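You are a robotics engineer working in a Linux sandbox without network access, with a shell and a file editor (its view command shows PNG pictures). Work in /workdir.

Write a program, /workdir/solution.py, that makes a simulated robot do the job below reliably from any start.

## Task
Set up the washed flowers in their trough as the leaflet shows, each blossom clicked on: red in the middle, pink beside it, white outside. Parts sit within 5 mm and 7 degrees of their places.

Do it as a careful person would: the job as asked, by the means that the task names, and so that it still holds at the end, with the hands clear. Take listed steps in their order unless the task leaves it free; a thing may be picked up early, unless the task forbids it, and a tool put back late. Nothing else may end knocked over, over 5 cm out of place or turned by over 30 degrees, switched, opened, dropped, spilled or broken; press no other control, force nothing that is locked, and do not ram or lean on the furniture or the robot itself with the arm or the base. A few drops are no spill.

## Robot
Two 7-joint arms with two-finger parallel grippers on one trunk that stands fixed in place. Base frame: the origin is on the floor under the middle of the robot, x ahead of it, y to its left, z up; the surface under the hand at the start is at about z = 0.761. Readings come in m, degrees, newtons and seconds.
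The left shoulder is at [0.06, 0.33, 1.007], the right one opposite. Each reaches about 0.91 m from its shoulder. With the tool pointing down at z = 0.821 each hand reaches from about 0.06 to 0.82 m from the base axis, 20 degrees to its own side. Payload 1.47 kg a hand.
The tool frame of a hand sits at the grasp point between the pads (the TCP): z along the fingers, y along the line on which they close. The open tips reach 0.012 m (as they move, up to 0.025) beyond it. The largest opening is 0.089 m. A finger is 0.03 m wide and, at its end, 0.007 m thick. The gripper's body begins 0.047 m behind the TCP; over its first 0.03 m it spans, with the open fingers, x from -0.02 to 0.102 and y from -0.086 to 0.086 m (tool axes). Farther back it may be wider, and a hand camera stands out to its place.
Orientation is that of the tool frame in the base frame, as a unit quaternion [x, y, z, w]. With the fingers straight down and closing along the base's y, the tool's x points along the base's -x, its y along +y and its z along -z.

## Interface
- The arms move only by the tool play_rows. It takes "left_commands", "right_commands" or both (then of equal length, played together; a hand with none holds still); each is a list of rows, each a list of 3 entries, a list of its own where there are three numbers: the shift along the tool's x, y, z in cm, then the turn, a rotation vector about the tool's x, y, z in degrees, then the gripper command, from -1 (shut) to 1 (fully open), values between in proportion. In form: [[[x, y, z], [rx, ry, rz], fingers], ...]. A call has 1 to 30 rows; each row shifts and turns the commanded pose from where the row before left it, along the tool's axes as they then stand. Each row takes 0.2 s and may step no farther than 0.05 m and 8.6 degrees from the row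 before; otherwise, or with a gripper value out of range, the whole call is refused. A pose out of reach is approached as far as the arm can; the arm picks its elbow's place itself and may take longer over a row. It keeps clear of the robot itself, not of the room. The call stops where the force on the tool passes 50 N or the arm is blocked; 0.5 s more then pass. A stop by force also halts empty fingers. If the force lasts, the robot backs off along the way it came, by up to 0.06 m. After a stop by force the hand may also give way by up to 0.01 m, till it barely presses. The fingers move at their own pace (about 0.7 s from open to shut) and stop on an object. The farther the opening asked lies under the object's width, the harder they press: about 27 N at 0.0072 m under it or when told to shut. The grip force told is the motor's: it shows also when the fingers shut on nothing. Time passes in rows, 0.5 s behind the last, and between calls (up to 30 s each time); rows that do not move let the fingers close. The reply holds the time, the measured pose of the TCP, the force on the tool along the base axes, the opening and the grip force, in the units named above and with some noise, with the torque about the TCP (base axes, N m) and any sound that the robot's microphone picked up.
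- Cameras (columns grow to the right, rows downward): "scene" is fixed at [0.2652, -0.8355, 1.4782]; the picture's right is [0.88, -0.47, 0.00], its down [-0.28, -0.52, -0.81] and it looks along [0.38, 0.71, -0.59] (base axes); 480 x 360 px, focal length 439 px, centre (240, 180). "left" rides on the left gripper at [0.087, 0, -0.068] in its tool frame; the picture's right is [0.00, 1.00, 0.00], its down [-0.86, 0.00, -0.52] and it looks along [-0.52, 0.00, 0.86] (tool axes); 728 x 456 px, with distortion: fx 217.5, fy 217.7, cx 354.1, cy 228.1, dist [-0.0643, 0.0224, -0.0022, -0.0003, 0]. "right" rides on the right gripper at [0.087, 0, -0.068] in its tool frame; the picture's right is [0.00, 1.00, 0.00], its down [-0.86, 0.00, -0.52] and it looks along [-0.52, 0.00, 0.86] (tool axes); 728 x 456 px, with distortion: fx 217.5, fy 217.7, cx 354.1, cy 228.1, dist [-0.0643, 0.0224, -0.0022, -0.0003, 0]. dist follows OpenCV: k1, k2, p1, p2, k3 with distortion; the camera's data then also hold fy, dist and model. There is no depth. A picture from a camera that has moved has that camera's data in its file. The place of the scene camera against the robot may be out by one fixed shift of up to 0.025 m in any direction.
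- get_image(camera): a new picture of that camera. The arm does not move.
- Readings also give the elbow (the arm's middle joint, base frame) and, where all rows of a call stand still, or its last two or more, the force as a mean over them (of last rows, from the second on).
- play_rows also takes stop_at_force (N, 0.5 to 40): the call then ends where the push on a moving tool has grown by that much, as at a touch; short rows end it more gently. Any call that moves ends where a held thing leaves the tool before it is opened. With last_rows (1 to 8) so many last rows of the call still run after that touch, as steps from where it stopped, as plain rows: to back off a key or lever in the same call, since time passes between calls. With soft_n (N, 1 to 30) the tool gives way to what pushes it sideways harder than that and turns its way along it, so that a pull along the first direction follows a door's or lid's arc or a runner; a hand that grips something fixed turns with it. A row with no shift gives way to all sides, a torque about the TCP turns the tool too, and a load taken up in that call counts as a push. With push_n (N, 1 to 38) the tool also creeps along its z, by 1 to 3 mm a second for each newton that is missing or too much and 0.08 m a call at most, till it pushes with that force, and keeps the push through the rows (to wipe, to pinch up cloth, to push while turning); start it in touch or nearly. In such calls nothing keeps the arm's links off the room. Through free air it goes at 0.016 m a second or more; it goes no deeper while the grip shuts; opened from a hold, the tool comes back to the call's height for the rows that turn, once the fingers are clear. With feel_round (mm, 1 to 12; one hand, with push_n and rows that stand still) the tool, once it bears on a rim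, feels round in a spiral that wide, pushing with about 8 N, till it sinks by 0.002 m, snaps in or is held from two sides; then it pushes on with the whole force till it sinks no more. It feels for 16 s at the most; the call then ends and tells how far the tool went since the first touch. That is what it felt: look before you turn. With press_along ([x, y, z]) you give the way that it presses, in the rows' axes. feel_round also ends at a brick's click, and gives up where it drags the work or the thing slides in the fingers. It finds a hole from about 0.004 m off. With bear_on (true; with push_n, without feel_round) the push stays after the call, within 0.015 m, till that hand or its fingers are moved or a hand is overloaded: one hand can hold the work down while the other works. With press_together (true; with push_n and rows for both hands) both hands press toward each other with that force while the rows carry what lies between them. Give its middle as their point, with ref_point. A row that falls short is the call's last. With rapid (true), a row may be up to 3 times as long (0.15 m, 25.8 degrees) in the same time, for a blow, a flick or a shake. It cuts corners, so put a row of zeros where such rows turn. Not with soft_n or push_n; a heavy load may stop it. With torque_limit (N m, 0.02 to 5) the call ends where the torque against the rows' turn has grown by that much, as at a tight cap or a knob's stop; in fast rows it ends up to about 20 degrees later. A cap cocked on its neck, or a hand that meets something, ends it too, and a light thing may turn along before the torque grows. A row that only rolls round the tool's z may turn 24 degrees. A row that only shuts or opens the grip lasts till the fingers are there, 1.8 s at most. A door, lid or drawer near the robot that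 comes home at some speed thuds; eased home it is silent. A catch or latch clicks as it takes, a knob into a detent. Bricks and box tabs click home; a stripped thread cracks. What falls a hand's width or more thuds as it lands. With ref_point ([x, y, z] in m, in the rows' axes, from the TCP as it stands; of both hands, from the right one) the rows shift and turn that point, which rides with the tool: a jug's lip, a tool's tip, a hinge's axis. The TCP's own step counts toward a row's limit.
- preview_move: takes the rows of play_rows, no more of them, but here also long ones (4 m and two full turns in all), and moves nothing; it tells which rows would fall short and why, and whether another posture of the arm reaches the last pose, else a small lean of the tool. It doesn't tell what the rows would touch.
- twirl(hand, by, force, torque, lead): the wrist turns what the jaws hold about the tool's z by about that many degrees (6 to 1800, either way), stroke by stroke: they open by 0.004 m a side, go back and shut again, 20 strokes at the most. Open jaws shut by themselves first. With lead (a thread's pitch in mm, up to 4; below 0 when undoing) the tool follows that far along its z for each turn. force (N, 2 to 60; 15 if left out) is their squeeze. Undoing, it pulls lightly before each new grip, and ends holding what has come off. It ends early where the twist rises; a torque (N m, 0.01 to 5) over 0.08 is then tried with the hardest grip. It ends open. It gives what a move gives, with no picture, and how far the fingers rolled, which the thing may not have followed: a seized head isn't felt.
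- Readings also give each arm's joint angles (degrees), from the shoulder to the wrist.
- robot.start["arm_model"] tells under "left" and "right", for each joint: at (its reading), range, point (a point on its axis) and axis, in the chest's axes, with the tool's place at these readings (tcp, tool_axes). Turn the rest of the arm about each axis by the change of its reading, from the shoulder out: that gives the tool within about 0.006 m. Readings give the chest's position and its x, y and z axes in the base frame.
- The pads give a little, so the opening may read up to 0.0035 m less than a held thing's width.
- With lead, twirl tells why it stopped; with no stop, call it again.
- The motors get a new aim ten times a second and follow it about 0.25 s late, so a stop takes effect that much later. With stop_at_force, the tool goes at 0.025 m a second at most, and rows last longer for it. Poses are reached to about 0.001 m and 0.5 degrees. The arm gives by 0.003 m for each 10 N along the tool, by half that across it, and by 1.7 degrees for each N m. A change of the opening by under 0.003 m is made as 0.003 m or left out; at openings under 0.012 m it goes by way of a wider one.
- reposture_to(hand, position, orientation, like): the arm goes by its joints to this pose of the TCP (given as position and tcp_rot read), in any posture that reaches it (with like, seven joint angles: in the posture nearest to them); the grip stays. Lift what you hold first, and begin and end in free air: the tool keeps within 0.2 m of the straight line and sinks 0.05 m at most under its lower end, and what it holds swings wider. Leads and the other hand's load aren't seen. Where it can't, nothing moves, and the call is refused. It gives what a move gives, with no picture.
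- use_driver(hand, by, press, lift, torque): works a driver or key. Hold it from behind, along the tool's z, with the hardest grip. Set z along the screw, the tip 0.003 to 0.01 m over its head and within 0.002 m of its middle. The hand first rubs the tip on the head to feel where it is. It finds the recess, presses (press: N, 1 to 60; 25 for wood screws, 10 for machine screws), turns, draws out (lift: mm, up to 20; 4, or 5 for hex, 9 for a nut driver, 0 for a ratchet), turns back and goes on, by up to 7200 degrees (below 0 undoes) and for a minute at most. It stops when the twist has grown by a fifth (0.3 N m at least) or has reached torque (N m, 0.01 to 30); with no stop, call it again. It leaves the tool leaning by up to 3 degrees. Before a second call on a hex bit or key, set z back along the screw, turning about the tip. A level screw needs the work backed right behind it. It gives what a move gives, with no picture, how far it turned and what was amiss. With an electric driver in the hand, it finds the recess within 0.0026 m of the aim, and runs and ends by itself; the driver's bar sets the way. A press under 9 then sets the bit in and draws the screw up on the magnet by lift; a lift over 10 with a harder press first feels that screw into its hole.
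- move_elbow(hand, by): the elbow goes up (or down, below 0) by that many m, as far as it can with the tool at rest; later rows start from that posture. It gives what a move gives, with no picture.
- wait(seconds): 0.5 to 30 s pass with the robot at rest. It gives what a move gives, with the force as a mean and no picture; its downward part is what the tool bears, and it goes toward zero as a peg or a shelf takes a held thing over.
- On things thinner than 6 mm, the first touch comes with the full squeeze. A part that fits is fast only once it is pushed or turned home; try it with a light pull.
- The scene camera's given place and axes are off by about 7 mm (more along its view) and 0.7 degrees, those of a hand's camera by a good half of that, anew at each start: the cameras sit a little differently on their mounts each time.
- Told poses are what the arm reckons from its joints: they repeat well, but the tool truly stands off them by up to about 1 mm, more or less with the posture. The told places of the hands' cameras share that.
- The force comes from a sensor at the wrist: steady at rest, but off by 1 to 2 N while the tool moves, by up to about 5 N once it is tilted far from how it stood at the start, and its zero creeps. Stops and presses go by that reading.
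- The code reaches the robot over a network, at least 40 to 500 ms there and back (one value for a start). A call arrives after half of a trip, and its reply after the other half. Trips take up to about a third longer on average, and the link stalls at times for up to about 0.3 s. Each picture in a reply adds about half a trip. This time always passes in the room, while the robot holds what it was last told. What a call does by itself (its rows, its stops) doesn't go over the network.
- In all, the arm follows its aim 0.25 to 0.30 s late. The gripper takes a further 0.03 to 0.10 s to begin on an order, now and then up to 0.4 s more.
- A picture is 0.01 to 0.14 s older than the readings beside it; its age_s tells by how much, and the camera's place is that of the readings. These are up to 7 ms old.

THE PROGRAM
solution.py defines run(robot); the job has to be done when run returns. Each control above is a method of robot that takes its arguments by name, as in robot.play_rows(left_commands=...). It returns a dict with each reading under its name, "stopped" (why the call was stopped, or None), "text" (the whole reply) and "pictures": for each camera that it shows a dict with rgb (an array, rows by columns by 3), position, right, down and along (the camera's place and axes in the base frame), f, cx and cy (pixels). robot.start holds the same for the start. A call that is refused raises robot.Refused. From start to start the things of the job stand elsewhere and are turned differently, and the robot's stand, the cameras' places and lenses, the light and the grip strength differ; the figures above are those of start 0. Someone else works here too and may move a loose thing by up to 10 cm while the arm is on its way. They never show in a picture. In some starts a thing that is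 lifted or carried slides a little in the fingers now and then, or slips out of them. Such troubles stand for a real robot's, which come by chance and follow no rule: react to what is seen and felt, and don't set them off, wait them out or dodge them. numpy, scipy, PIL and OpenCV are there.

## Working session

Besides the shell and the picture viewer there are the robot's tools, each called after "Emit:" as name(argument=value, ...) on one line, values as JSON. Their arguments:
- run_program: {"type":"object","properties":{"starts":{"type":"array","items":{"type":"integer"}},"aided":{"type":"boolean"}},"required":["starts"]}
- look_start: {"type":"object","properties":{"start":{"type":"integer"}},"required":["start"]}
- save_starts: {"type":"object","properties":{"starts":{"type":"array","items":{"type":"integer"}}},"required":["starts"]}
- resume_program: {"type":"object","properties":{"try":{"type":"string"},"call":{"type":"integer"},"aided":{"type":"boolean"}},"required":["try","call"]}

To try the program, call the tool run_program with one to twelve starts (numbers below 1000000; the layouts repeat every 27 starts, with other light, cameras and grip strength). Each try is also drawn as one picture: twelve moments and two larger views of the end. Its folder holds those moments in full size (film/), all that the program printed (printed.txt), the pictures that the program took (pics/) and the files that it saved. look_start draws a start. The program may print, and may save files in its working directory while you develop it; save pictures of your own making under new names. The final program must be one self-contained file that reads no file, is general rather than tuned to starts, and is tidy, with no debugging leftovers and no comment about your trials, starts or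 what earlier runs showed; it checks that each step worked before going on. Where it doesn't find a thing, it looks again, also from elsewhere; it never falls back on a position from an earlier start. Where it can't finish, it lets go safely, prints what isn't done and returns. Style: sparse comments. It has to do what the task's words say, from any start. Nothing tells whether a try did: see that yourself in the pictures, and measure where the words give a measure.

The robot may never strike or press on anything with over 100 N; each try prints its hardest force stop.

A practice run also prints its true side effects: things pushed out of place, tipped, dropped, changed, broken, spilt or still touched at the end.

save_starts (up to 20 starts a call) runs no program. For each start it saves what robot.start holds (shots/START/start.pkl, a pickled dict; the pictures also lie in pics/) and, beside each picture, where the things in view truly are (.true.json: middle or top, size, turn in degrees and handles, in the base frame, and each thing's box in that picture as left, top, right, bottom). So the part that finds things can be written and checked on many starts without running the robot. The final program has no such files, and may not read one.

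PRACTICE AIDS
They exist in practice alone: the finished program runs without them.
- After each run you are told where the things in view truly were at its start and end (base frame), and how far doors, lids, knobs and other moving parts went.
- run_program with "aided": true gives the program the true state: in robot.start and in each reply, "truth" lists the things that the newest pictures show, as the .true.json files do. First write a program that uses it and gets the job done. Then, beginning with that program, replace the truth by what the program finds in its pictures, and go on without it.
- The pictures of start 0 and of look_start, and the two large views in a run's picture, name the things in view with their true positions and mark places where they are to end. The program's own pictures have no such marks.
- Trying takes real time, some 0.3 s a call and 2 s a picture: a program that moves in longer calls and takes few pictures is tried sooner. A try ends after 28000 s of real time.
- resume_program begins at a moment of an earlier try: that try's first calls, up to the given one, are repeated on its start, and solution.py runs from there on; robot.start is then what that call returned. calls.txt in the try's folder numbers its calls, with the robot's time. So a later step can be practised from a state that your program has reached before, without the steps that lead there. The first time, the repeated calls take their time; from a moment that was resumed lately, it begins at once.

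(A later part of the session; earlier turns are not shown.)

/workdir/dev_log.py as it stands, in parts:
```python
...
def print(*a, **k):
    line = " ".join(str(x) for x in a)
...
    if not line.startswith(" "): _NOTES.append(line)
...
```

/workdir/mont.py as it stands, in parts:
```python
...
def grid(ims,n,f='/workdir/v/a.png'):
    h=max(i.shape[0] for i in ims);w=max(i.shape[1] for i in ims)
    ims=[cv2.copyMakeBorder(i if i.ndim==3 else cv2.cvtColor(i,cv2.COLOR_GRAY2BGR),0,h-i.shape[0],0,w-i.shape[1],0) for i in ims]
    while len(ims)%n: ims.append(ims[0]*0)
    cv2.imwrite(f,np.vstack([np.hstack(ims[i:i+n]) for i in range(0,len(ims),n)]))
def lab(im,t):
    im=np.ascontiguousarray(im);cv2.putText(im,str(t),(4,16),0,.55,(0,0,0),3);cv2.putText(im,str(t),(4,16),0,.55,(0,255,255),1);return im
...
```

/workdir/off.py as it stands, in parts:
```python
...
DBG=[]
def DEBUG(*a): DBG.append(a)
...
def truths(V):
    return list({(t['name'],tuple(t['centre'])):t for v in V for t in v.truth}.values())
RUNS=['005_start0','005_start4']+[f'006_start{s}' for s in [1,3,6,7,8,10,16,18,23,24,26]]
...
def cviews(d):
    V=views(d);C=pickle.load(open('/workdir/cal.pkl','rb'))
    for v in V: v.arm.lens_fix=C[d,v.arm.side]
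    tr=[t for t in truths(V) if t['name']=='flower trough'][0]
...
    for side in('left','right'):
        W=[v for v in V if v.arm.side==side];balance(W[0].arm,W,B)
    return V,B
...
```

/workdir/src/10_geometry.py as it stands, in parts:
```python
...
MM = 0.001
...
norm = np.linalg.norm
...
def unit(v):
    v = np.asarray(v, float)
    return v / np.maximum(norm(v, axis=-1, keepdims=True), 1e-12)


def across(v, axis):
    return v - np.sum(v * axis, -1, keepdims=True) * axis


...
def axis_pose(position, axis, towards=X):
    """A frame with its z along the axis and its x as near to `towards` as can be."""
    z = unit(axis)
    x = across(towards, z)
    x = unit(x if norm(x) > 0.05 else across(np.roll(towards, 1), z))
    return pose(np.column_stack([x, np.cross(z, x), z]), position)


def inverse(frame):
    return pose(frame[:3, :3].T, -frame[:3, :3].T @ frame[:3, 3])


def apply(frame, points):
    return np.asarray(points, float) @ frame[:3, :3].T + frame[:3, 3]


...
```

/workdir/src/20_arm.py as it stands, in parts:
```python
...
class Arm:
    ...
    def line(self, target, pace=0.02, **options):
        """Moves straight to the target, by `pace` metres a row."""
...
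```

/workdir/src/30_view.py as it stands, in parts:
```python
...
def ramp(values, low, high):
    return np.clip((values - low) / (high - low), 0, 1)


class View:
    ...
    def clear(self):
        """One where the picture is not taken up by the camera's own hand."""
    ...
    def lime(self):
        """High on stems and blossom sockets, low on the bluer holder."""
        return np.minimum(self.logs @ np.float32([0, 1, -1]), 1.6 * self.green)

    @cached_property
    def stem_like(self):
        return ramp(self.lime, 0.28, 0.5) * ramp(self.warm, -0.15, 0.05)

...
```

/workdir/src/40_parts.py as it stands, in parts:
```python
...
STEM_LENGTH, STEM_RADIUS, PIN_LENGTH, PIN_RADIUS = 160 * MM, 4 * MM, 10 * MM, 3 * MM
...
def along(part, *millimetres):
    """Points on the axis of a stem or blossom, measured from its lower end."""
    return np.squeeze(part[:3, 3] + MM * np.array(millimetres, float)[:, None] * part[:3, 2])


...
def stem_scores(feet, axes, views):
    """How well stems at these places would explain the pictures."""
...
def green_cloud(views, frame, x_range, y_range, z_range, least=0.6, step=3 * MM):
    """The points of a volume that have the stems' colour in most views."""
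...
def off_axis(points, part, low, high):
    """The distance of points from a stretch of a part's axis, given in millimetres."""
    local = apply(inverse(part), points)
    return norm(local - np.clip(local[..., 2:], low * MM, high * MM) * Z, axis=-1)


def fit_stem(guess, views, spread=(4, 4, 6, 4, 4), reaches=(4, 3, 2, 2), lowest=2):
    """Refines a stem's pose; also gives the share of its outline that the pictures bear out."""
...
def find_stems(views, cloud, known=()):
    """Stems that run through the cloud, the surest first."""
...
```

```bash
cd /workdir && cat src/40_parts.py; cat dev_log.py exp1.py off.py t_det.py mont.py
```

```text
# ---------------------------------------------------------------- shapes of the parts
# The bench frame lies on the board under the trough's middle: x away from the robot, y along the trough.

TROUGH = np.array([27, 92, 45]) * MM
RACKS = [(np.array([15, 265, 15]) * MM, np.array([14, 79, 15]) * MM),
         (np.array([-60, 265, 15]) * MM, np.array([14, 46.5, 15]) * MM)]
RACK_HOLES = np.array([(15, 200, 30), (15, 265, 30), (15, 330, 30), (-60, 232.5, 30), (-60, 297.5, 30)]) * MM
PEGS = np.array([(5, -170, 5), (5, -250, 5), (5, -330, 5), (-85, -210, 5), (-85, -290, 5)]) * MM
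PLATE = np.array([21, 86, 8]) * MM
MOUTHS = np.array([(0, 0, 76), (0, 34.5, 65.5), (0, -34.5, 65.5), (0, 68, 54.5), (0, -68, 54.5)]) * MM
TUBE_AXES = np.array([turn(X, -lean) @ Z for lean in (0, 12, -12, 23, -23)])
TUBE_RADIUS, BORE_RADIUS, BORE_DEPTH = 7.5 * MM, 4.6 * MM, 40 * MM
STEM_LENGTH, STEM_RADIUS, PIN_LENGTH, PIN_RADIUS = 160 * MM, 4 * MM, 10 * MM, 3 * MM
SOCKET_RADIUS = 6.2 * MM


def ring(centre, axis, radius, count, outward=1):
    frame = axis_pose(centre, axis)
    angles = np.linspace(0, 2 * np.pi, count, endpoint=False)
    radial = np.column_stack([np.cos(angles), np.sin(angles), 0 * angles])
    return moved_edges(frame, np.stack([radius * radial, np.cross(Z, radial), outward * radial], 1))


def rod_sides(a, b, radius, view, count):
    side = unit(np.cross(b - a, a - view.position))
    return np.vstack([edge(a + s * radius * side, b + s * radius * side, s * side, count) for s in (-1, 1)])


def rod_end(end, outward, radius, view):
    """The part of a rod's end that stands out against what lies behind it."""
    sight = unit(end - view.position)
    front = unit(across(sight, outward)) * (-1 if sight @ outward > 0 else 1)
    angles = np.radians([-35, -17, 0, 17, 35])[:, None]
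    radial = np.cos(angles) * front + np.sin(angles) * np.cross(outward, front)
    return np.stack([end + radius * radial, np.cross(outward, radial), np.tile(outward, (5, 1))], 1)


def top_edges(centre, half, view, inset=0.0):
    """A box's top edges on the sides turned from the camera, or with `inset` its inner rim on the others."""
    edges = []
    for out, run in ((X, Y), (-X, Y), (Y, X), (-Y, X)):
        middle = centre + half[2] * Z + (np.abs(out) @ half - inset) * out
        length = half @ run - 8 * MM
        if inset or (middle - view) @ out > 0:
            edges.append(edge(middle - length * run, middle + length * run, -out if inset else out,
                              int(length / (6 * MM)) + 5))
    return edges


def blocked(eye, points, balls):
    """Tells for each point whether one of the balls hides it."""
    if not len(balls):
        return np.zeros(np.shape(points)[:-1], bool)
    rays, centres = unit(points - eye), balls[:, :3] - eye
    along = rays @ centres.T
    near = (centres ** 2).sum(1) - along ** 2 < balls[:, 3] ** 2
    return (near & (along > 0) & (along < norm(points - eye, axis=-1)[..., None])).any(-1)


def along(part, *millimetres):
    """Points on the axis of a stem or blossom, measured from its lower end."""
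    return np.squeeze(part[:3, 3] + MM * np.array(millimetres, float)[:, None] * part[:3, 2])


STEM_BALLS = np.vstack([balls_along(3 * MM * Z, 157 * MM * Z, 4.5 * MM, 28),
                        MM * np.array([(0, 0, 88, 8), (0, 0, 98, 12), (0, 0, 110, 16), (0, 0, 122, 18),
                                       (0, 0, 132, 15)])])
HOLDER_BALLS = np.vstack([balls_along(m - 5 * MM * a, m - m[2] / a[2] * a * 0.85, 8 * MM, 7)
                          for m, a in zip(MOUTHS, TUBE_AXES)]
                         + [balls_along((x, -0.082, 0.004), (x, 0.082, 0.004), 6 * MM, 21)
                            for x in (-0.017, -0.006, 0.006, 0.017)])
BLOSSOM_BALLS = np.vstack([MM * np.array([(0, 0, 6, 7), (0, 0, 25, 14)]),
                           np.column_stack([ring(27 * MM * Z, Z, 14 * MM, 10)[:, 0], np.full(10, 10 * MM)])])


# ---------------------------------------------------------------- finding the parts

def plan_grid(frame, x_range, y_range, z, step):
    x, y = np.meshgrid(np.arange(*x_range, step), np.arange(*y_range, step), indexing="ij")
    return apply(frame, np.stack([x, y, np.full_like(x, z)], -1))


def pooled(views, channel, points, unseen=0.0):
    """A channel's mean at the points over the views that show them."""
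    total, count = 1e-3 * unseen, 1e-3
    for view in views:
        pixels = view.project(points)
        clear = sample(view.clear, pixels)
        total, count = total + clear * sample(getattr(view, channel), pixels), count + clear
    return total / count


def best_placing(layers, yaws, step):
    """Slides weighted point patterns over maps; gives the best score, its cell and its yaw."""
    best = (-np.inf, None, None)
    for yaw in yaws:
        score = 0
        for image, points, weight in layers:
            cells = np.round(points @ turn(Z, yaw).T / step).astype(int)[:, :2]
            size = np.abs(cells).max(0)
            kernel = np.zeros(2 * size + 1, np.float32)
            np.add.at(kernel, tuple((cells + size).T), weight / len(cells))
            score = score + cv2.filter2D(image.astype(np.float32), -1, kernel, borderType=cv2.BORDER_REPLICATE)
        if score.max() > best[0]:
            best = (score.max(), np.unravel_index(score.argmax(), score.shape), yaw)
    return best


def border(centre, half, grow):
    corners = centre + (half + grow) * np.array([(1, 1, 0), (1, -1, 0), (-1, -1, 0), (-1, 1, 0), (1, 1, 0)])
    return np.vstack([np.linspace(a, b, int(norm(b - a) / (2 * MM)) + 1) for a, b in zip(corners, corners[1:])])


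def find_bench(view, surface):
    """A rough bench frame, from the trough's bright rim and the two wooden racks."""
    step = 2.5 * MM
    grid = plan_grid(np.eye(4), (0.3, 0.95), (-0.45, 0.7), surface + 0.046, step)
    light, warm = view.at("light", grid, 4.5), view.at("warm", grid)
    wood = ramp(warm - np.median(warm), 0.1, 0.45)
    layers = [(light, border(0, TROUGH, -2 * MM), 1), (light, border(0, TROUGH, 8 * MM), -1)]
    for centre, half in RACKS:
        layers += [(wood, border(centre, half, -7 * MM), 0.5), (wood, border(centre, half, 12 * MM), -0.5)]
    score, cell, yaw = best_placing(layers, np.arange(-30, 31, 2), step)
    return flat_pose(*grid[cell][:2], surface + 0.008, yaw) if score > 0.5 else None


def fit_trough(guess, views, reaches=(8, 4, 2, 2)):
    def placed(p):
        return nudged(guess, [*p[:3], 0, 0, p[3]])

    def outline(p, view):
        eye, half = apply(inverse(guess), view.position), TROUGH * [1, 1, 0.5]
        edges = top_edges(half[2] * Z, half, eye) + top_edges(half[2] * Z, half, eye, 4.6 * MM)
        return moved_edges(placed(p), np.vstack(edges))

    step, seen = fit_edges(outline, [10, 10, 10, 3], views, "light", reaches)
    return placed(step), np.concatenate(seen).mean()


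def fit_holder(guess, views, spread, reaches=(5, 3, 2, 2)):
    solid = moved_balls(guess, HOLDER_BALLS)

    def all_edges(frame, view):
        eye, half = apply(inverse(guess), view.position), PLATE * [1, 1, 0.5]
        sides = [moved_edges(frame, e) for e in top_edges(half[2] * Z, half, eye)]
        for out, run in ((X, Y), (-X, Y), (Y, X), (-Y, X)):
            if (eye - out * half) @ out > 0:
                length = run * (half - 5 * MM)
                sides.append(moved_edges(frame, edge(out * half - length, out * half + length, -Z, 10)))
        bores = []
        for mouth, axis in zip(apply(frame, MOUTHS), TUBE_AXES @ frame[:3, :3].T):
            sides += [rod_sides(mouth - 35 * MM * axis, mouth - 2 * MM * axis, TUBE_RADIUS, view, 7),
                      rod_end(mouth, axis, TUBE_RADIUS, view)]
            bores.append(ring(mouth, axis, BORE_RADIUS, 10))
        return np.vstack(sides), np.vstack(bores)

    shown = {}
    for view in views:
        sides, bores = all_edges(guess, view)
        sight = unit(sides[:, 0] - view.position)
        beside = sides[:, 0] + 3.5 * MM * unit(across(sides[:, 2], sight))
        steep = (unit(view.position - bores[:, 0]) * np.repeat(TUBE_AXES @ guess[:3, :3].T, 10, 0)).sum(1) > 0.6
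        shown[view] = np.concatenate([~blocked(view.position, 2 * beside - view.position, solid), steep])
        shown[view] &= view.shows(np.vstack([sides, bores])[:, 0])
    step, seen = fit_edges(lambda p, view: np.vstack(all_edges(nudged(guess, p), view))[shown[view]],
                           spread, views, "dark", reaches)
    return nudged(guess, step), np.concatenate(seen + [[False] * 10]).mean()


def find_holder(views, bench):
    """The holder standing on the board, or None."""
    step = 2 * MM

    def layer(z):
        return plan_grid(bench, (-0.24, 0.12), (-0.45, 0.5), z, step)

    grid = layer(PLATE[2])
    plate = pooled(views, "holder_like", grid)
    layers = [(plate, border(0, PLATE, -4 * MM), 0.6), (plate, border(0, PLATE, 5 * MM), -0.6)]
    layers += [(pooled(views, "holder_like", layer(mouth[2] - 5 * MM)), mouth * [(1, 1, 0), (1, -1, 0)], 0.13)
               for mouth in MOUTHS[::2]]
    score, cell, yaw = best_placing(layers, np.arange(-90, 90, 2), step)
    return pose(bench[:3, :3] @ turn(Z, yaw), grid[cell] - PLATE[2] * Z) if score > 0.35 else None


def stem_scores(feet, axes, views):
    """How well stems at these places would explain the pictures."""
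    core, bare, leafy, ends = np.linspace(3, 157, 20), [5, 20, 35, 50, 65, 155], [100, 110, 120], [-4, -9, 164, 169]
    sides = np.repeat([0, 1, -1, 1, -1, 0], [20, 6, 6, 3, 3, 4]) * 7.5 * MM
    heights = np.concatenate([core, bare, bare, leafy, leafy, ends]) * MM
    weights = np.repeat([1 / 20, -0.4 / 12, 0.15 / 6, -0.3 / 4], [20, 12, 6, 4])
    total, count = 0, 1e-3
    for view in views:
        side = unit(np.cross(axes, feet - view.position))
        pixels = view.project(feet[:, None] + heights[:, None] * axes[:, None] + sides[:, None] * side[:, None])
        clear = sample(view.clear, pixels)
        value = sample(view.stem_like, pixels)
        clear = clear * np.where(weights > 0, 0.5 + value, 1.5 - value)
        total, count = total + clear * value, count + clear
    return (total / np.maximum(count, 2)) @ weights


def polish(score, places, axes, rounds, shift, lean, tries=24):
    """Random search that improves several guesses of a place and an axis at once."""
    random, count = np.random.default_rng(0), len(places)
    for scale in np.geomspace(1, 0.15, rounds):
        noise = scale * random.normal(size=(count, tries, 7)) * (np.arange(tries) > 0)[:, None]
        new_places = places[:, None] + shift * (noise[..., :3] + 2 * noise[..., 6:] * axes[:, None])
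        new_axes = unit(axes[:, None] + lean * noise[..., 3:6])
        scores = score(new_places.reshape(-1, 3), new_axes.reshape(-1, 3)).reshape(count, tries)
        best = np.arange(count), scores.argmax(1)
        places, axes = new_places[best], new_axes[best]
    return places, axes, scores[best]


def green_cloud(views, frame, x_range, y_range, z_range, least=0.6, step=3 * MM):
    """The points of a volume that have the stems' colour in most views."""
    flat = plan_grid(frame, x_range, y_range, 0, step).reshape(-1, 3)
    cloud = []
    for z in np.arange(*z_range, 1.5 * step):
        points, hits, count = flat + z * Z, 0, 0
        for view in views:
            pixels = view.project(points)
            clear = sample(view.clear, pixels)
            hits, count = hits + clear * sample(view.stem_like, pixels), count + clear
        cloud.append(points[(hits > 1.4) & (hits > least * count)])
    return np.vstack(cloud)


def off_axis(points, part, low, high):
    """The distance of points from a stretch of a part's axis, given in millimetres."""
    local = apply(inverse(part), points)
    return norm(local - np.clip(local[..., 2:], low * MM, high * MM) * Z, axis=-1)


def fit_stem(guess, views, spread=(4, 4, 6, 4, 4), reaches=(4, 3, 2, 2), lowest=2):
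    """Refines a stem's pose; also gives the share of its outline that the pictures bear out."""
    def placed(p):
        return nudged(guess @ pose(position=0.05 * Z), [*p, 0]) @ pose(position=-0.05 * Z)

    def outline(p, view):
        stem = placed(p)
        edges = [rod_sides(*along(stem, lowest, 70), STEM_RADIUS, view, 14),
                 rod_sides(*along(stem, 142, 148), STEM_RADIUS, view, 3),
                 rod_sides(*along(stem, 152, 158), PIN_RADIUS, view, 4),
                 rod_end(along(stem, 160), stem[:3, 2], PIN_RADIUS, view)]
        return np.vstack(edges + [rod_end(stem[:3, 3], -stem[:3, 2], STEM_RADIUS, view)] * (lowest < 5))

    shown = {view: view.shows(outline(np.zeros(5), view)[:, 0]) for view in views}
    step, seen = fit_edges(lambda p, view: outline(p, view)[shown[view]], spread, views, "stem_edge", reaches, 0.08)
    return placed(step), np.concatenate(seen + [[False] * 5]).mean()


def find_stems(views, cloud, known=()):
    """Stems that run through the cloud, the surest first."""
    random, stems = np.random.default_rng(0), []

    def score(middles, axes):
        return stem_scores(middles - 0.08 * axes, axes, views)

    def without(stem):
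        return cloud[(off_axis(cloud, stem, 0, 160) > 8 * MM) & (off_axis(cloud, stem, 100, 130) > 16 * MM)]

    for stem in known:
        cloud = without(stem)
    for _ in range(8):
        if len(cloud) < 25:
            break
        a, b = cloud[random.integers(len(cloud), size=(2, 30000))]
        fitting = np.abs(norm(b - a, axis=1) - 0.095) < 0.06
        a, b = a[fitting][:2500], b[fitting][:2500]
        if len(a) < 10:
            break
        axes = unit(b - a)
        middles = (a + b) / 2 + axes * ((STEM_LENGTH - norm(b - a, axis=1)) * random.uniform(-.5, .5, len(a)))[:, None]
        best = np.argsort(-score(middles, axes))[:6]
        middles, axes, scores = polish(score, np.vstack([middles[best]] * 2), np.vstack([axes[best], -axes[best]]),
                                       14, 3 * MM, 0.05)
        best = scores.argmax()
        if scores[best] < 0.55:
            break
        stem = axis_pose(middles[best] - 0.08 * axes[best], axes[best])
        shaft = along(stem, *range(0, 70, 5))
        if not any((off_axis(shaft, other, 0, 160) < 6 * MM).mean() > 0.5 for other in [*known, *stems]):
            fitted, support = fit_stem(stem, views)
            if support > 0.3:
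                stems.append(fitted)
                DEBUG("stem", scores[best], support)
        cloud = without(stem)
    return stems
import pickle as _pickle, time as _time
_LOG = []
_say = print
_NOTES = []
def print(*a, **k):
    line = " ".join(str(x) for x in a)
    with open("notes.txt", "a") as f: f.write(line + "\n")
    if not line.startswith(" "): _NOTES.append(line)
_look = Arm.look
def _logged_look(self, *a, **k):
    import sys
    reply = self.robot.get_image(camera=self.side)
    pic = reply["pictures"][self.side]
    f = sys._getframe(1); tag = []
    while f and len(tag) < 4: tag.append(f.f_code.co_name); f = f.f_back
    _LOG.append(dict(side=self.side, pic=pic, fix=self.lens_fix.copy(), tag=tag, truth=reply.get("truth"),
                     readings={k: v for k, v in self.readings.items() if k not in ("pictures", "truth", "text")}))
    print(f"  [view {len(_LOG)-1} {self.side} {'<'.join(tag[:3])}]")
    return View(pic, self)
Arm.look = _logged_look
_run = run
def run(robot):
    t = _time.time(); c = _time.process_time()
    try:
        _run(robot)
    finally:
        _pickle.dump(_LOG, open("log.pkl", "wb"))
        _say("\n".join(_NOTES)[-700:])
        _say("real", round(_time.time() - t), "cpu", round(_time.process_time() - c), "views", len(_LOG))
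def run(robot):
    rd=dict(robot.start); L=Arm(robot,'left',rd); R=Arm(robot,'right',rd); L.other=R; R.other=L
    world=Obstacles([(flat_pose(.8,0,.5,0),np.array([.55,1,.4])),(flat_pose(1.0,0,.5,0),np.array([.3,1,.55]))])
    _sw=Arm.swing
    def sw(self,j,t=None):
        _sw(self,j,t); print('   ',self.side,rd['clock'],j.round(),np.abs(self.joints-j).max().round(1))
    Arm.swing=sw
    def go(a,T):
        try: a.travel(T,world); a.look()
        except Setback as e: print('SETBACK',e)
    go(R,[viewpoint(np.array([.56,-.25,.77]),.38,h,5) for h in (-20,-35)])
    go(L,[viewpoint(np.array([.58,.12,.77]),.38,h,5) for h in (5,20)])
    tr=[t for t in robot.get_image(camera='left')['truth'] if t['name']=='flower trough'][0]
    yaw=tr['yaw']+90; B=flat_pose(*tr['centre'][:2],tr['foot_top_z'][0],yaw)
    world=Obstacles([(B@flat_pose(0.2,0,-.2,0),np.array([.42,1,.28])),(B@flat_pose(.45,-.2,0,0),np.array([.3,.45,.28])),(B@flat_pose(-.03,.25,0,0),np.array([.06,.1,.17]))])
    def v(a,t,d,h,l):
        go(a,[viewpoint(apply(B,t),d,yaw+h+dh,l+dl) for dl in (0,12,25) for dh in (0,15,-15)])
    v(L,(0,0,.045),.2,5,-8); L.grip(.02); L.look(); L.grip(0); L.look()
    v(L,(-.05,0,.02),.26,5,30)
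    v(L,(-.05,.1,0),.29,-80,5)
    v(L,(-.05,.3,0),.29,-100,-5)
    v(L,(-.05,.33,0),.29,30,0)
    v(L,(-.12,.2,0),.29,10,-10)
    v(L,(.02,.2,0),.29,10,-10)
    go(L,[viewpoint(np.array([.5,.35,.77]),.38,h,5) for h in (35,50)])
    v(R,(0,0,.045),.2,-5,-8); R.grip(.02); R.look(); R.grip(0); R.look()
    v(R,(-.05,-.1,.02),.26,80,5)
    v(R,(-.06,-.2,.02),.27,-15,-10)
    v(R,(-.06,-.33,.02),.27,-30,-5)
    v(R,(-.06,-.27,.02),.25,-25,40)
    v(R,(-.06,-.27,.02),.25,45,40)
import glob,pickle,sys,time
from mont import *
for f in sorted(glob.glob('/workdir/src/*.py')): exec(compile(open(f).read(),f,'exec'))
DBG=[]
def DEBUG(*a): DBG.append(a)
np.set_printoptions(suppress=True,precision=2,linewidth=170)
class FakeArm(Arm):
    def __init__(s,side): s.side=side;s.mounts=[];s.lens_fix=np.eye(4);s.load=np.zeros((0,4));s.tint=np.ones(3,np.float32)
def views(d,usefix=True):
    arms={s:FakeArm(s) for s in('left','right')};V=[]
    for e in load(d):
        a=arms[e['side']];a.readings=e['readings']
        if usefix: a.lens_fix=e['fix']
        if 'tint' in e: a.tint=e['tint']
        v=View(e['pic'],a);a.mounts.append(v.mount);v.truth=e['truth'];v.tag=e['tag'];v.rd=e['readings'];v.extra=e.get('extra');V.append(v)
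    return V
def truths(V):
    return list({(t['name'],tuple(t['centre'])):t for v in V for t in v.truth}.values())
RUNS=['005_start0','005_start4']+[f'006_start{s}' for s in [1,3,6,7,8,10,16,18,23,24,26]]
def zoom(v,box,k,gamma=.7):
    im=v.rgb[box[1]:box[3],box[0]:box[2],::-1]
    im=cv2.resize((255*(np.clip(im,0,255)/255)**gamma).astype(np.uint8),None,fx=k,fy=k,interpolation=cv2.INTER_CUBIC)
    def draw(P,c=(0,0,255),line=False,r=1):
        uv=(v.project(np.asarray(P).reshape(-1,3))-box[:2]+.5)*k-.5
        if line: cv2.polylines(im,[(uv*16).astype(np.int32)],False,c,1,cv2.LINE_AA,4)
        else:
            for p in uv: cv2.circle(im,(int(p[0]*16),int(p[1]*16)),16*r,c,-1,cv2.LINE_AA,4)
    return im,draw
def around(v,P,w,h,k,gamma=.7):
    u=v.project(np.asarray(P));x=int(np.clip(u[0]-w//2,0,728-w));y=int(np.clip(u[1]-h//2,0,456-h))
    return zoom(v,(x,y,x+w,y+h),k,gamma)

def cviews(d):
    V=views(d);C=pickle.load(open('/workdir/cal.pkl','rb'))
    for v in V: v.arm.lens_fix=C[d,v.arm.side]
    tr=[t for t in truths(V) if t['name']=='flower trough'][0]
    B=flat_pose(*tr['centre'][:2],(tr['foot_top_z'][0]+tr['centre'][2]-.0225)/2,tr['yaw']+90)
    for side in('left','right'):
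        W=[v for v in V if v.arm.side==side];balance(W[0].arm,W,B)
    return V,B
def ortho(v,F,ur,vr,res):
    a,b=np.meshgrid(np.arange(ur[0],ur[1],res)*MM,np.arange(vr[0],vr[1],res)*MM)
    im=v.at('rgb',apply(F,np.stack([a,b,0*a],-1)))[...,::-1]
    im=np.ascontiguousarray((255*(im/255)**.7).astype(np.uint8))
    for x in range(ur[0],ur[1],10):
        for y in range(vr[0],vr[1],10):
            cv2.circle(im,(round((x-ur[0])/res),round((y-vr[0])/res)),2 if x%50==0 and y%50==0 else 1,(0,0,255) if x==0 or y==0 else (255,0,0),-1)
    return im
from off import *
ims=[]
for d in RUNS:
    V0=views(d);V,B=cviews(d);T=truths(V);t0=time.time()
    b=find_bench(V0[1],.761);e=lambda A,C:np.r_[step_between(A,C)][[0,1,2,5]]*[1e3,1e3,1e3,1]
    B1,s1=fit_trough(b,[V[i] for i in(4,5,6)]);B2,s2=fit_trough(B1,[V[14],V[15]])
    h=[t for t in T if 'holder' in t['name']][0];H=flat_pose(*h['centre'][:2],B[2,3],(h['yaw']+180)%180-90)
    W=V[4:11];h0=find_holder(W,B1);h1,s3=fit_holder(h0,W,[4,4,2,.01,.01,3])
    print(d,'rough',e(B,b).round(),'L',e(B,B1).round(1),round(s1,2),'R-L',e(B1,B2).round(1),'hold',e(H,h0).round(),e(H,h1).round(1),round(s3,2))
    DBG.clear();cl=green_cloud(W,B1,(-.3,.2),(-.25,.56),(-.008,.18));S=find_stems(W,cl)
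    C=np.array([t['centre'] for t in T if 'leafy' in t['name']])
    print('     ',len(cl),[(round(norm(C-along(s,80),axis=1).min()*1e3),round(float(g[1]),2),round(float(g[2]),2)) for s,g in zip(S,DBG)],round(time.time()-t0,1))
import cv2,numpy as np,pickle,sys,glob
def load(d): return pickle.load(open(f'/workdir/runs/{d}/log.pkl','rb'))
def grid(ims,n,f='/workdir/v/a.png'):
    h=max(i.shape[0] for i in ims);w=max(i.shape[1] for i in ims)
    ims=[cv2.copyMakeBorder(i if i.ndim==3 else cv2.cvtColor(i,cv2.COLOR_GRAY2BGR),0,h-i.shape[0],0,w-i.shape[1],0) for i in ims]
    while len(ims)%n: ims.append(ims[0]*0)
    cv2.imwrite(f,np.vstack([np.hstack(ims[i:i+n]) for i in range(0,len(ims),n)]))
def lab(im,t):
    im=np.ascontiguousarray(im);cv2.putText(im,str(t),(4,16),0,.55,(0,0,0),3);cv2.putText(im,str(t),(4,16),0,.55,(0,255,255),1);return im
if __name__=='__main__':
    L=load(sys.argv[1]);idx=[int(x) for x in sys.argv[2:]]
    grid([lab(L[i]['pic']['rgb'][:380,:,::-1],f"{i} {L[i]['side']} {L[i]['tag'][0]}") for i in idx],2 if len(idx)<=6 else 3)
```

```bash
cd /workdir && cat > t1.py <<'E'
from off import *
V,B=cviews('006_start1')
ims=[]
for i in (5,6,7,10):
    v=V[i];ims+=[lab(v.rgb[:380,:,::-1].astype(np.uint8),i),(v.stem_like[:380]*255).astype(np.uint8)]
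grid(ims,2)
cl=green_cloud(V[4:11],B,(-.3,.2),(-.25,.56),(-.008,.18));l=apply(inverse(B),cl)
print(len(cl));print(np.histogram(l[:,0],10));print(np.histogram(l[:,1],10));print(np.histogram(l[:,2],10))
E
python3 t1.py
```

```text
64749
(array([  663,  1550,   490,   768,  6392, 12108, 13707, 13618,  9796,  5657]), array([-0.2 , -0.16, -0.12, -0.08, -0.04,  0.  ,  0.04,  0.08,  0.12,  0.16,  0.2 ]))
(array([    2,    96,   658,    67,   231,   311,  1710,  3656, 20588, 37430]), array([-0.25, -0.17, -0.09, -0.01,  0.07,  0.16,  0.24,  0.32,  0.4 ,  0.48,  0.56]))
(array([ 1752,  1557,  2395,  4300,  6514,  8620, 10221, 10959,  9852,  8579]), array([-0.01,  0.01,  0.03,  0.05,  0.07,  0.08,  0.1 ,  0.12,  0.14,  0.16,  0.18]))
```

View /workdir/v/a.png

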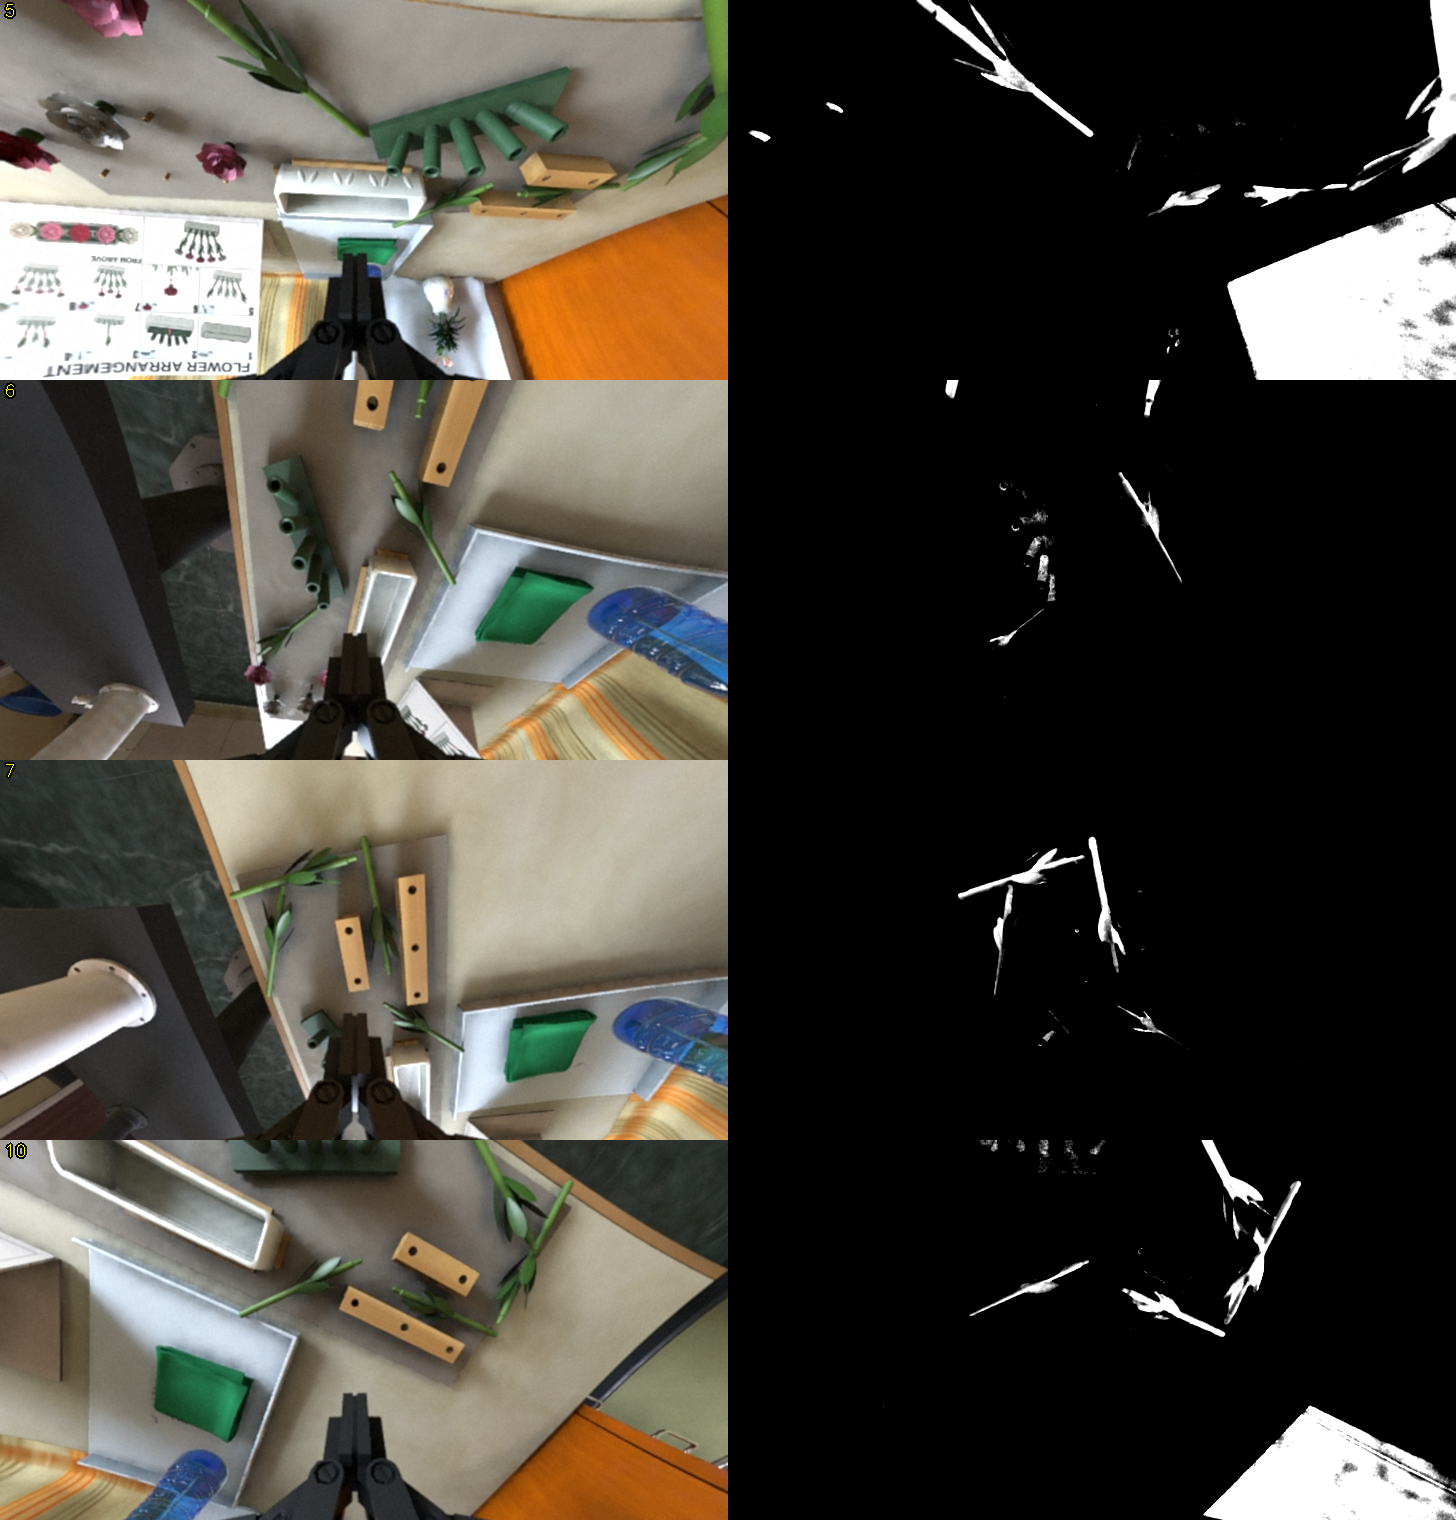

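```bash
cd /workdir && python3 - <<'E'
import re
s=open('src/30_view.py').read()
s=s.replace('''        return np.minimum(self.logs @ np.float32([0, 1, -1]), 1.6 * self.green)
''','''        red, green, blue = np.moveaxis(self.logs, -1, 0)
        return np.minimum(np.minimum(green - blue, 1.6 * self.green), 5 * (green - red) + 0.3)
''')
s=s.replace("ramp(self.lime, 0.28, 0.5)","ramp(self.lime, 0.22, 0.42)")
open('src/30_view.py','w').write(s)
E
python3 t_det.py
```

```text
005_start0 rough [-1. -5.  0.  2.] L [ 0.2 -1.1 -0.6  0.5] 0.73 R-L [-1.3 -0.4  1.6 -0.4] hold [ 2.  2. -1. -0.] [ 1.   0.1 -0.8 -0.4] 0.46
      4099 [(1, 1.07, 0.85), (2, 1.05, 0.66), (1, 1.04, 0.74)] 5.6
005_start4 rough [ 4.  1. -9.  1.] L [-0.4 -0.8 -0.4 -0.3] 0.74 R-L [ 0.2  0.8  1.  -0.1] hold [-0.  5. -0.  1.] [ 0.8  4.  -2.2  0.2] 0.34
      6010 [(1, 1.05, 0.78), (1, 1.01, 0.74), (1, 1.01, 0.9), (48, 0.9, 0.31)] 5.3
006_start1 rough [-1.  0.  2.  1.] L [ 0.5 -1.2  0.6 -0.5] 0.57 R-L [-1.1  0.8 -0.6  0.2] hold [-0. -1.  1. -0.] [-0.5 -0.8 -0.1  0.1] 0.52
      6385 [(2, 1.07, 0.85), (3, 1.0, 0.82), (2, 1.05, 0.72), (15, 0.97, 0.56), (1, 0.96, 0.64)] 5.5
006_start3 rough [-3. -3.  4.  1.] L [-0.1 -0.3 -0.2 -0.5] 0.77 R-L [ 1.5 -0.8 -1.1 -0.3] hold [-0.  1. -0.  1.] [-0.7 -1.   0.1  0.1] 0.55
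      4632 [(1, 1.05, 0.74), (1, 1.01, 0.72), (1, 0.98, 0.71)] 5.2
006_start6 rough [-2. -0.  2.  3.] L [-0.2 -0.4 -1.2  0.9] 0.7 R-L [-1.1  0.   1.4 -0.1] hold [-1.  4. -1.  2.] [-0.   0.9  0.1  1. ] 0.47
      5771 [(3, 1.07, 0.78), (3, 1.09, 0.86)] 5.1
006_start7 rough [-3. -0.  9.  1.] L [-1.3 -0.5  0.3  0.5] 0.63 R-L [0.4 0.2 0.1 0.1] hold [ 1.  3.  0. -2.] [-0.1 -0.2 -0.8 -0.6] 0.43
      7278 [(0, 1.12, 0.89), (1, 1.04, 0.95)] 5.2
006_start8 rough [-2. -6.  2.  2.] L [ 0.8 -0.  -0.9  0.7] 0.75 R-L [-0.5 -0.7  0.9 -0.1] hold [ 2.  4. -1.  1.] [ 0.4  0.4 -1.2  0.2] 0.47
      8445 [(2, 1.11, 0.84), (1, 1.1, 0.75), (3, 1.08, 0.65), (1, 1.07, 0.75)] 5.3
006_start10 rough [-38.  -1.  -4.  -6.] L [-48.3   3.7  -1.3  -0.5] 0.2 R-L [-0.9 -2.   2.5  0.8] hold [ 2.  4. -1. -1.] [ 0.8  0.2 -1.1 -0.2] 0.5
      6630 [(2, 1.11, 0.87), (1, 1.07, 0.95), (1, 1.01, 0.74), (10, 1.03, 0.62)] 5.5
006_start16 rough [ 6. -7.  5.  2.] L [-0.1 -1.2 -0.1 -0.3] 0.8 R-L [-0.9  0.7  0.7  0. ] hold [ 1. -1. -0.  2.] [ 0.7  0.3 -1.3  0. ] 0.59
      8913 [(1, 1.08, 0.85), (2, 1.1, 0.78), (1, 1.08, 0.94), (7, 1.04, 0.76), (1, 0.99, 0.8)] 5.6
006_start18 rough [ 1.  1. -8.  2.] L [-0.1 -1.   0.3  0. ] 0.71 R-L [-0.3  0.2  0.1  0.1] hold [0. 3. 0. 3.] [ 0.2 -0.3 -0.8  0.4] 0.56
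      7908 [(2, 1.11, 0.9), (2, 1.04, 0.68), (0, 1.03, 0.83), (1, 1.0, 0.62), (25, 0.93, 0.32)] 5.6
006_start23 rough [ 5. -2. -7.  1.] L [ 0.1 -0.6 -0.3  0.3] 0.73 R-L [-0.9  1.1  1.1  0.1] hold [-1.  3. -0.  0.] [ 0.4  0.1 -0.5 -0.2] 0.6
      7014 [(0, 1.09, 0.81), (1, 1.09, 0.73), (1, 1.07, 0.88)] 5.1
006_start24 rough [-1. -7.  5.  2.] L [ 0.1 -0.4 -0.5  0.2] 0.76 R-L [-0.1 -0.1  0.8 -0.2] hold [ 1.  1. -0. -1.] [-0.2  0.1 -1.3  0.3] 0.6
      3866 [(1, 1.04, 0.87), (1, 0.99, 0.87), (2, 0.98, 0.76)] 4.8
006_start26 rough [-2. -2. -6.  1.] L [-0.6 -0.7  0.4  0.2] 0.66 R-L [-0.3 -0.7 -2.4 -0.3] hold [3. 4. 0. 0.] [ 0.8  3.1  1.5 -0.4] 0.35
      4632 [(1, 1.04, 0.8), (1, 1.06, 0.75), (0, 1.0, 0.82), (2, 1.03, 0.63), (1, 0.95, 0.95)] 5.0
```

```bash
cd /workdir && cat > t_st.py <<'E'
from off import *
ims=[]
def px(P,B): l=apply(inverse(B),P).reshape(-1,3);return np.c_[(.56-l[:,1])*800,(.2-l[:,0])*800].astype(int),l
_p=polish;CAND=[]
def polish(*a,**k):
    r=_p(*a,**k);b=r[2].argmax();CAND.append((r[0][b],r[1][b],r[2][b]));return r
import off;off.polish=polish
for d in ['005_start0','006_start3','006_start6','006_start7','006_start23','006_start24']:
    V,B=cviews(d);T=truths(V);W=V[4:11];CAND.clear()
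    cl=green_cloud(W,B,(-.3,.2),(-.25,.56),(-.008,.18));S=find_stems(W,cl)
    im=np.zeros((400,650,3),np.uint8);u,l=px(cl,B)
    for p,z in zip(u,l[:,2]): cv2.circle(im,tuple(p),1,(int(min(255,z*2500)),120,0),-1)
    for t in T:
        if 'leafy' in t['name']: cv2.circle(im,tuple(px(t['centre'],B)[0][0]),5,(0,0,255),1)
    for m,a,s in CAND:
        u=px([m-.08*a,m+.08*a],B)[0];cv2.line(im,tuple(u[0]),tuple(u[1]),(255,255,255));cv2.putText(im,'%.2f'%s,tuple(u[0]),0,.4,(0,255,255))
    ims.append(lab(im,d))
grid(ims,2)
E
python3 t_st.py
```

```text
(no output)
```

View /workdir/v/a.png

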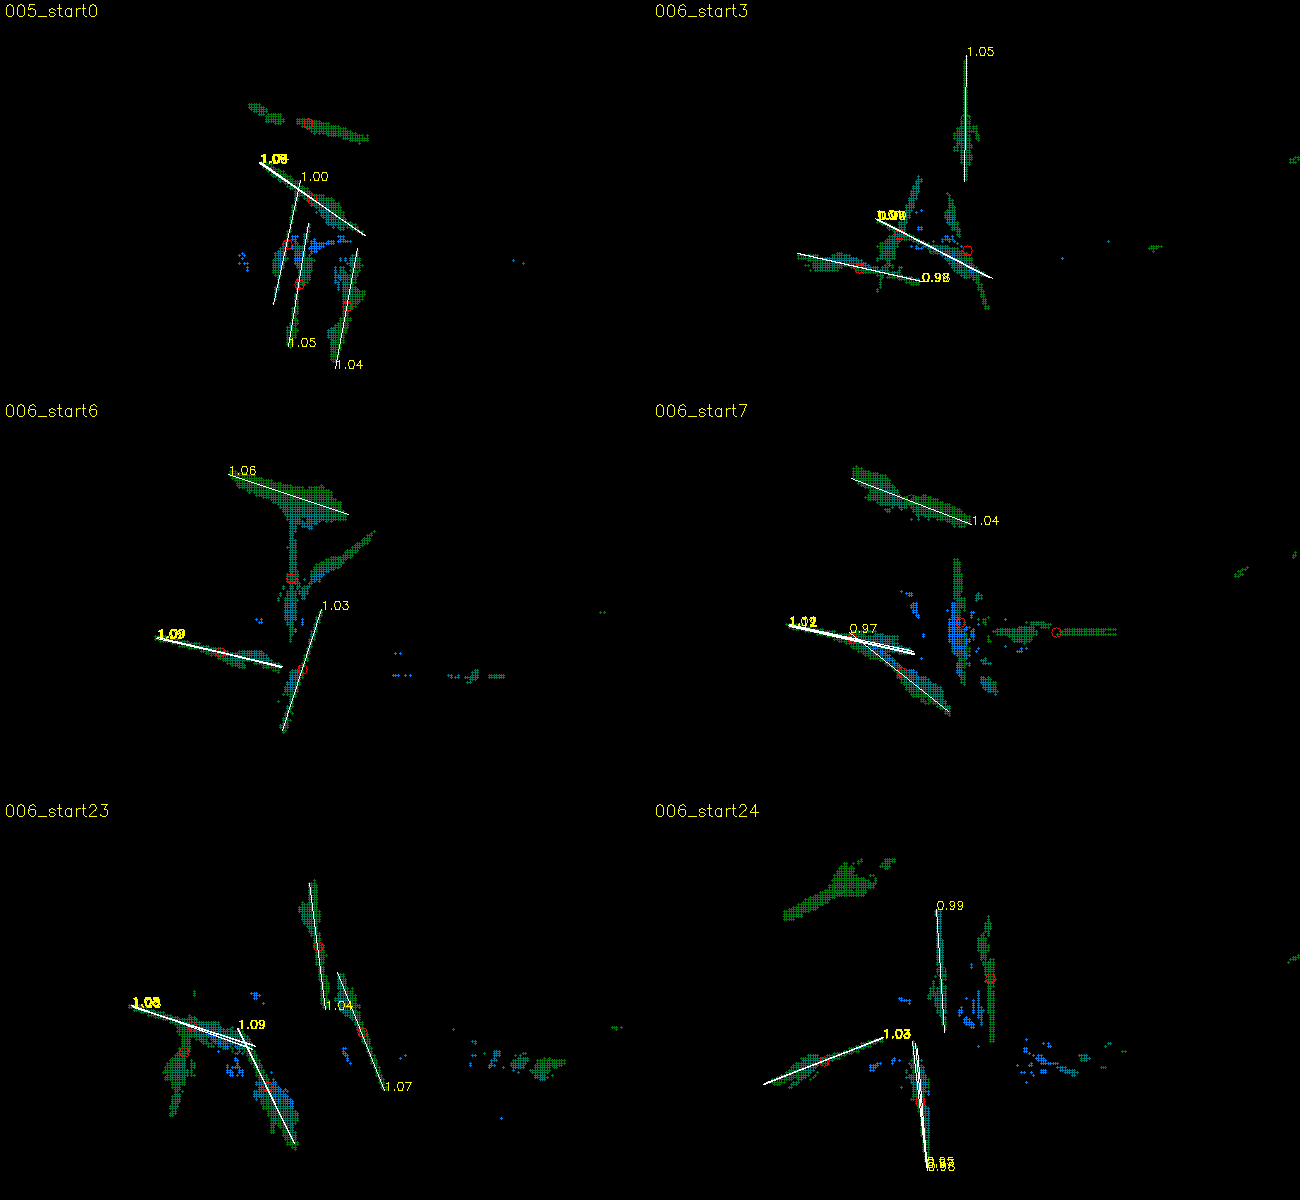

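```bash
cd /workdir && python3 - <<'E'
s=open('src/40_parts.py').read()
i=s.index('def find_stems')
s=s[:i]+'''def same_stem(a, b):
    return (off_axis(along(a, *range(0, 161, 8)), b, 0, 160) < 9 * MM).mean() > 0.45


def find_stems(views, cloud, most=5):
    """Stems that run through the cloud, the surest first."""
    def score(middles, axes):
        return stem_scores(middles - 0.08 * axes, axes, views)

    cloud = np.unique(np.round(cloud / (4 * MM)), axis=0) * 4 * MM
    if len(cloud) < 15:
        return []
    random = np.random.default_rng(0)
    a, b = cloud[random.integers(len(cloud), size=(2, 60000))]
    fitting = np.flatnonzero(np.abs(norm(b - a, axis=1) - 0.1) < 0.06)[:1500 * most]
    if len(fitting) < 10:
        return []
    a, b = a[fitting], b[fitting]
    axes = unit(b - a)
    middles = (a + b) / 2 + axes * ((STEM_LENGTH - norm(b - a, axis=1)) * random.uniform(-0.5, 0.5, len(a)))[:, None]
    scores, picks = score(middles, axes), []
    while len(picks) < 4 * most and scores.max() > 0.3:
        best = scores.argmax()
        picks.append(best)
        scores[(norm(across(middles - middles[best], axes[best]), axis=1) < 0.015)
               & (norm(middles - middles[best], axis=1) < 0.06) & (np.abs(axes @ axes[best]) > 0.95)] = 0
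    if not picks:
        return []
    middles, axes, scores = polish(score, np.vstack([middles[picks]] * 2), np.vstack([axes[picks], -axes[picks]]),
                                   14, 3 * MM, 0.05)
    stems = []
    for best in np.argsort(-scores):
        stem = axis_pose(middles[best] - 0.08 * axes[best], axes[best])
        if scores[best] > 0.7 and len(stems) < most and not any(same_stem(stem, other) for other in stems):
            stem, support = fit_stem(stem, views)
            DEBUG("stem", scores[best], support, stem)
            if support > 0.45:
                stems.append(stem)
    return stems
'''
open('src/40_parts.py','w').write(s)
E
cat > t_st2.py <<'E'
from off import *
for d in RUNS:
    V,B=cviews(d);T=truths(V);W=V[4:11];t0=time.time()
    DBG.clear();cl=green_cloud(W,B,(-.3,.2),(-.25,.56),(-.008,.18));t1=time.time();S=find_stems(W,cl)
    C=np.array([t['centre'] for t in T if 'leafy' in t['name']])
    print(d,len(S),[(round(norm(C-along(g[3],80),axis=1).min()*1e3),round(float(g[1]),2),round(float(g[2]),2)) for g in DBG],round(t1-t0,1),round(time.time()-t1,1))
E
python3 t_st2.py
```

```text
005_start0 5 [(1, 1.07, 0.85), (2, 1.05, 0.67), (1, 1.04, 0.73), (1, 1.0, 0.63), (1, 0.94, 0.76)] 0.8 1.2
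005_start4 5 [(1, 1.05, 0.78), (1, 1.01, 0.73), (1, 1.0, 0.9), (15, 0.92, 0.32), (10, 0.91, 0.36), (20, 0.9, 0.48), (7, 0.9, 0.36), (1, 0.89, 0.73)] 0.8 1.5
006_start1 5 [(2, 1.07, 0.85), (2, 1.04, 0.73), (3, 1.0, 0.81), (16, 0.99, 0.4), (1, 0.98, 0.69), (0, 0.96, 0.54)] 0.8 1.2
006_start3 4 [(1, 1.05, 0.74), (1, 1.01, 0.72), (1, 0.98, 0.7), (19, 0.9, 0.36), (1, 0.89, 0.81), (11, 0.88, 0.41), (14, 0.87, 0.44), (25, 0.84, 0.15), (30, 0.84, 0.19), (15, 0.84, 0.3), (15, 0.84, 0.21), (25, 0.83, 0.38), (33, 0.83, 0.15), (19, 0.83, 0.21), (34, 0.82, 0.3), (24, 0.82, 0.16), (28, 0.82, 0.37), (19, 0.81, 0.22), (30, 0.81, 0.23), (18, 0.8, 0.35), (12, 0.8, 0.21), (19, 0.8, 0.17), (23, 0.79, 0.13), (13, 0.76, 0.37), (9, 0.75, 0.17), (28, 0.73, 0.26), (8, 0.73, 0.29), (26, 0.71, 0.27), (13, 0.7, 0.2)] 0.8 4.0
006_start6 5 [(3, 1.08, 0.83), (3, 1.07, 0.78), (2, 1.04, 0.78), (1, 1.0, 0.63), (6, 0.97, 0.37), (14, 0.97, 0.43), (13, 0.95, 0.45)] 0.8 1.4
006_start7 5 [(0, 1.12, 0.89), (1, 1.04, 0.95), (10, 1.03, 0.52), (0, 1.0, 0.62), (13, 0.95, 0.47)] 0.8 1.2
006_start8 5 [(1, 1.11, 0.83), (1, 1.1, 0.75), (1, 1.08, 0.84), (1, 1.07, 0.78), (12, 1.04, 0.49)] 0.8 1.2
006_start10 5 [(2, 1.11, 0.87), (1, 1.07, 0.95), (3, 1.03, 0.77), (11, 1.02, 0.58), (11, 1.01, 0.54)] 0.8 1.1
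006_start16 5 [(2, 1.1, 0.78), (1, 1.09, 0.85), (1, 1.08, 0.94), (3, 1.06, 0.83), (1, 1.05, 0.92)] 0.9 1.1
006_start18 5 [(2, 1.11, 0.9), (2, 1.04, 0.69), (4, 1.0, 0.73), (1, 0.99, 0.62), (11, 0.98, 0.61)] 0.9 1.1
006_start23 5 [(0, 1.09, 0.81), (1, 1.08, 0.73), (1, 1.06, 0.88), (1, 1.04, 0.79), (1, 0.96, 0.61)] 0.8 1.1
006_start24 5 [(1, 1.02, 0.88), (1, 0.99, 0.86), (3, 0.95, 0.76), (57, 0.92, 0.28), (2, 0.91, 0.85), (76, 0.91, 0.29), (17, 0.9, 0.46)] 0.8 1.2
006_start26 5 [(1, 1.06, 0.75), (1, 1.04, 0.8), (0, 1.0, 0.82), (6, 1.0, 0.5), (0, 0.96, 0.96)] 0.8 1.2
```

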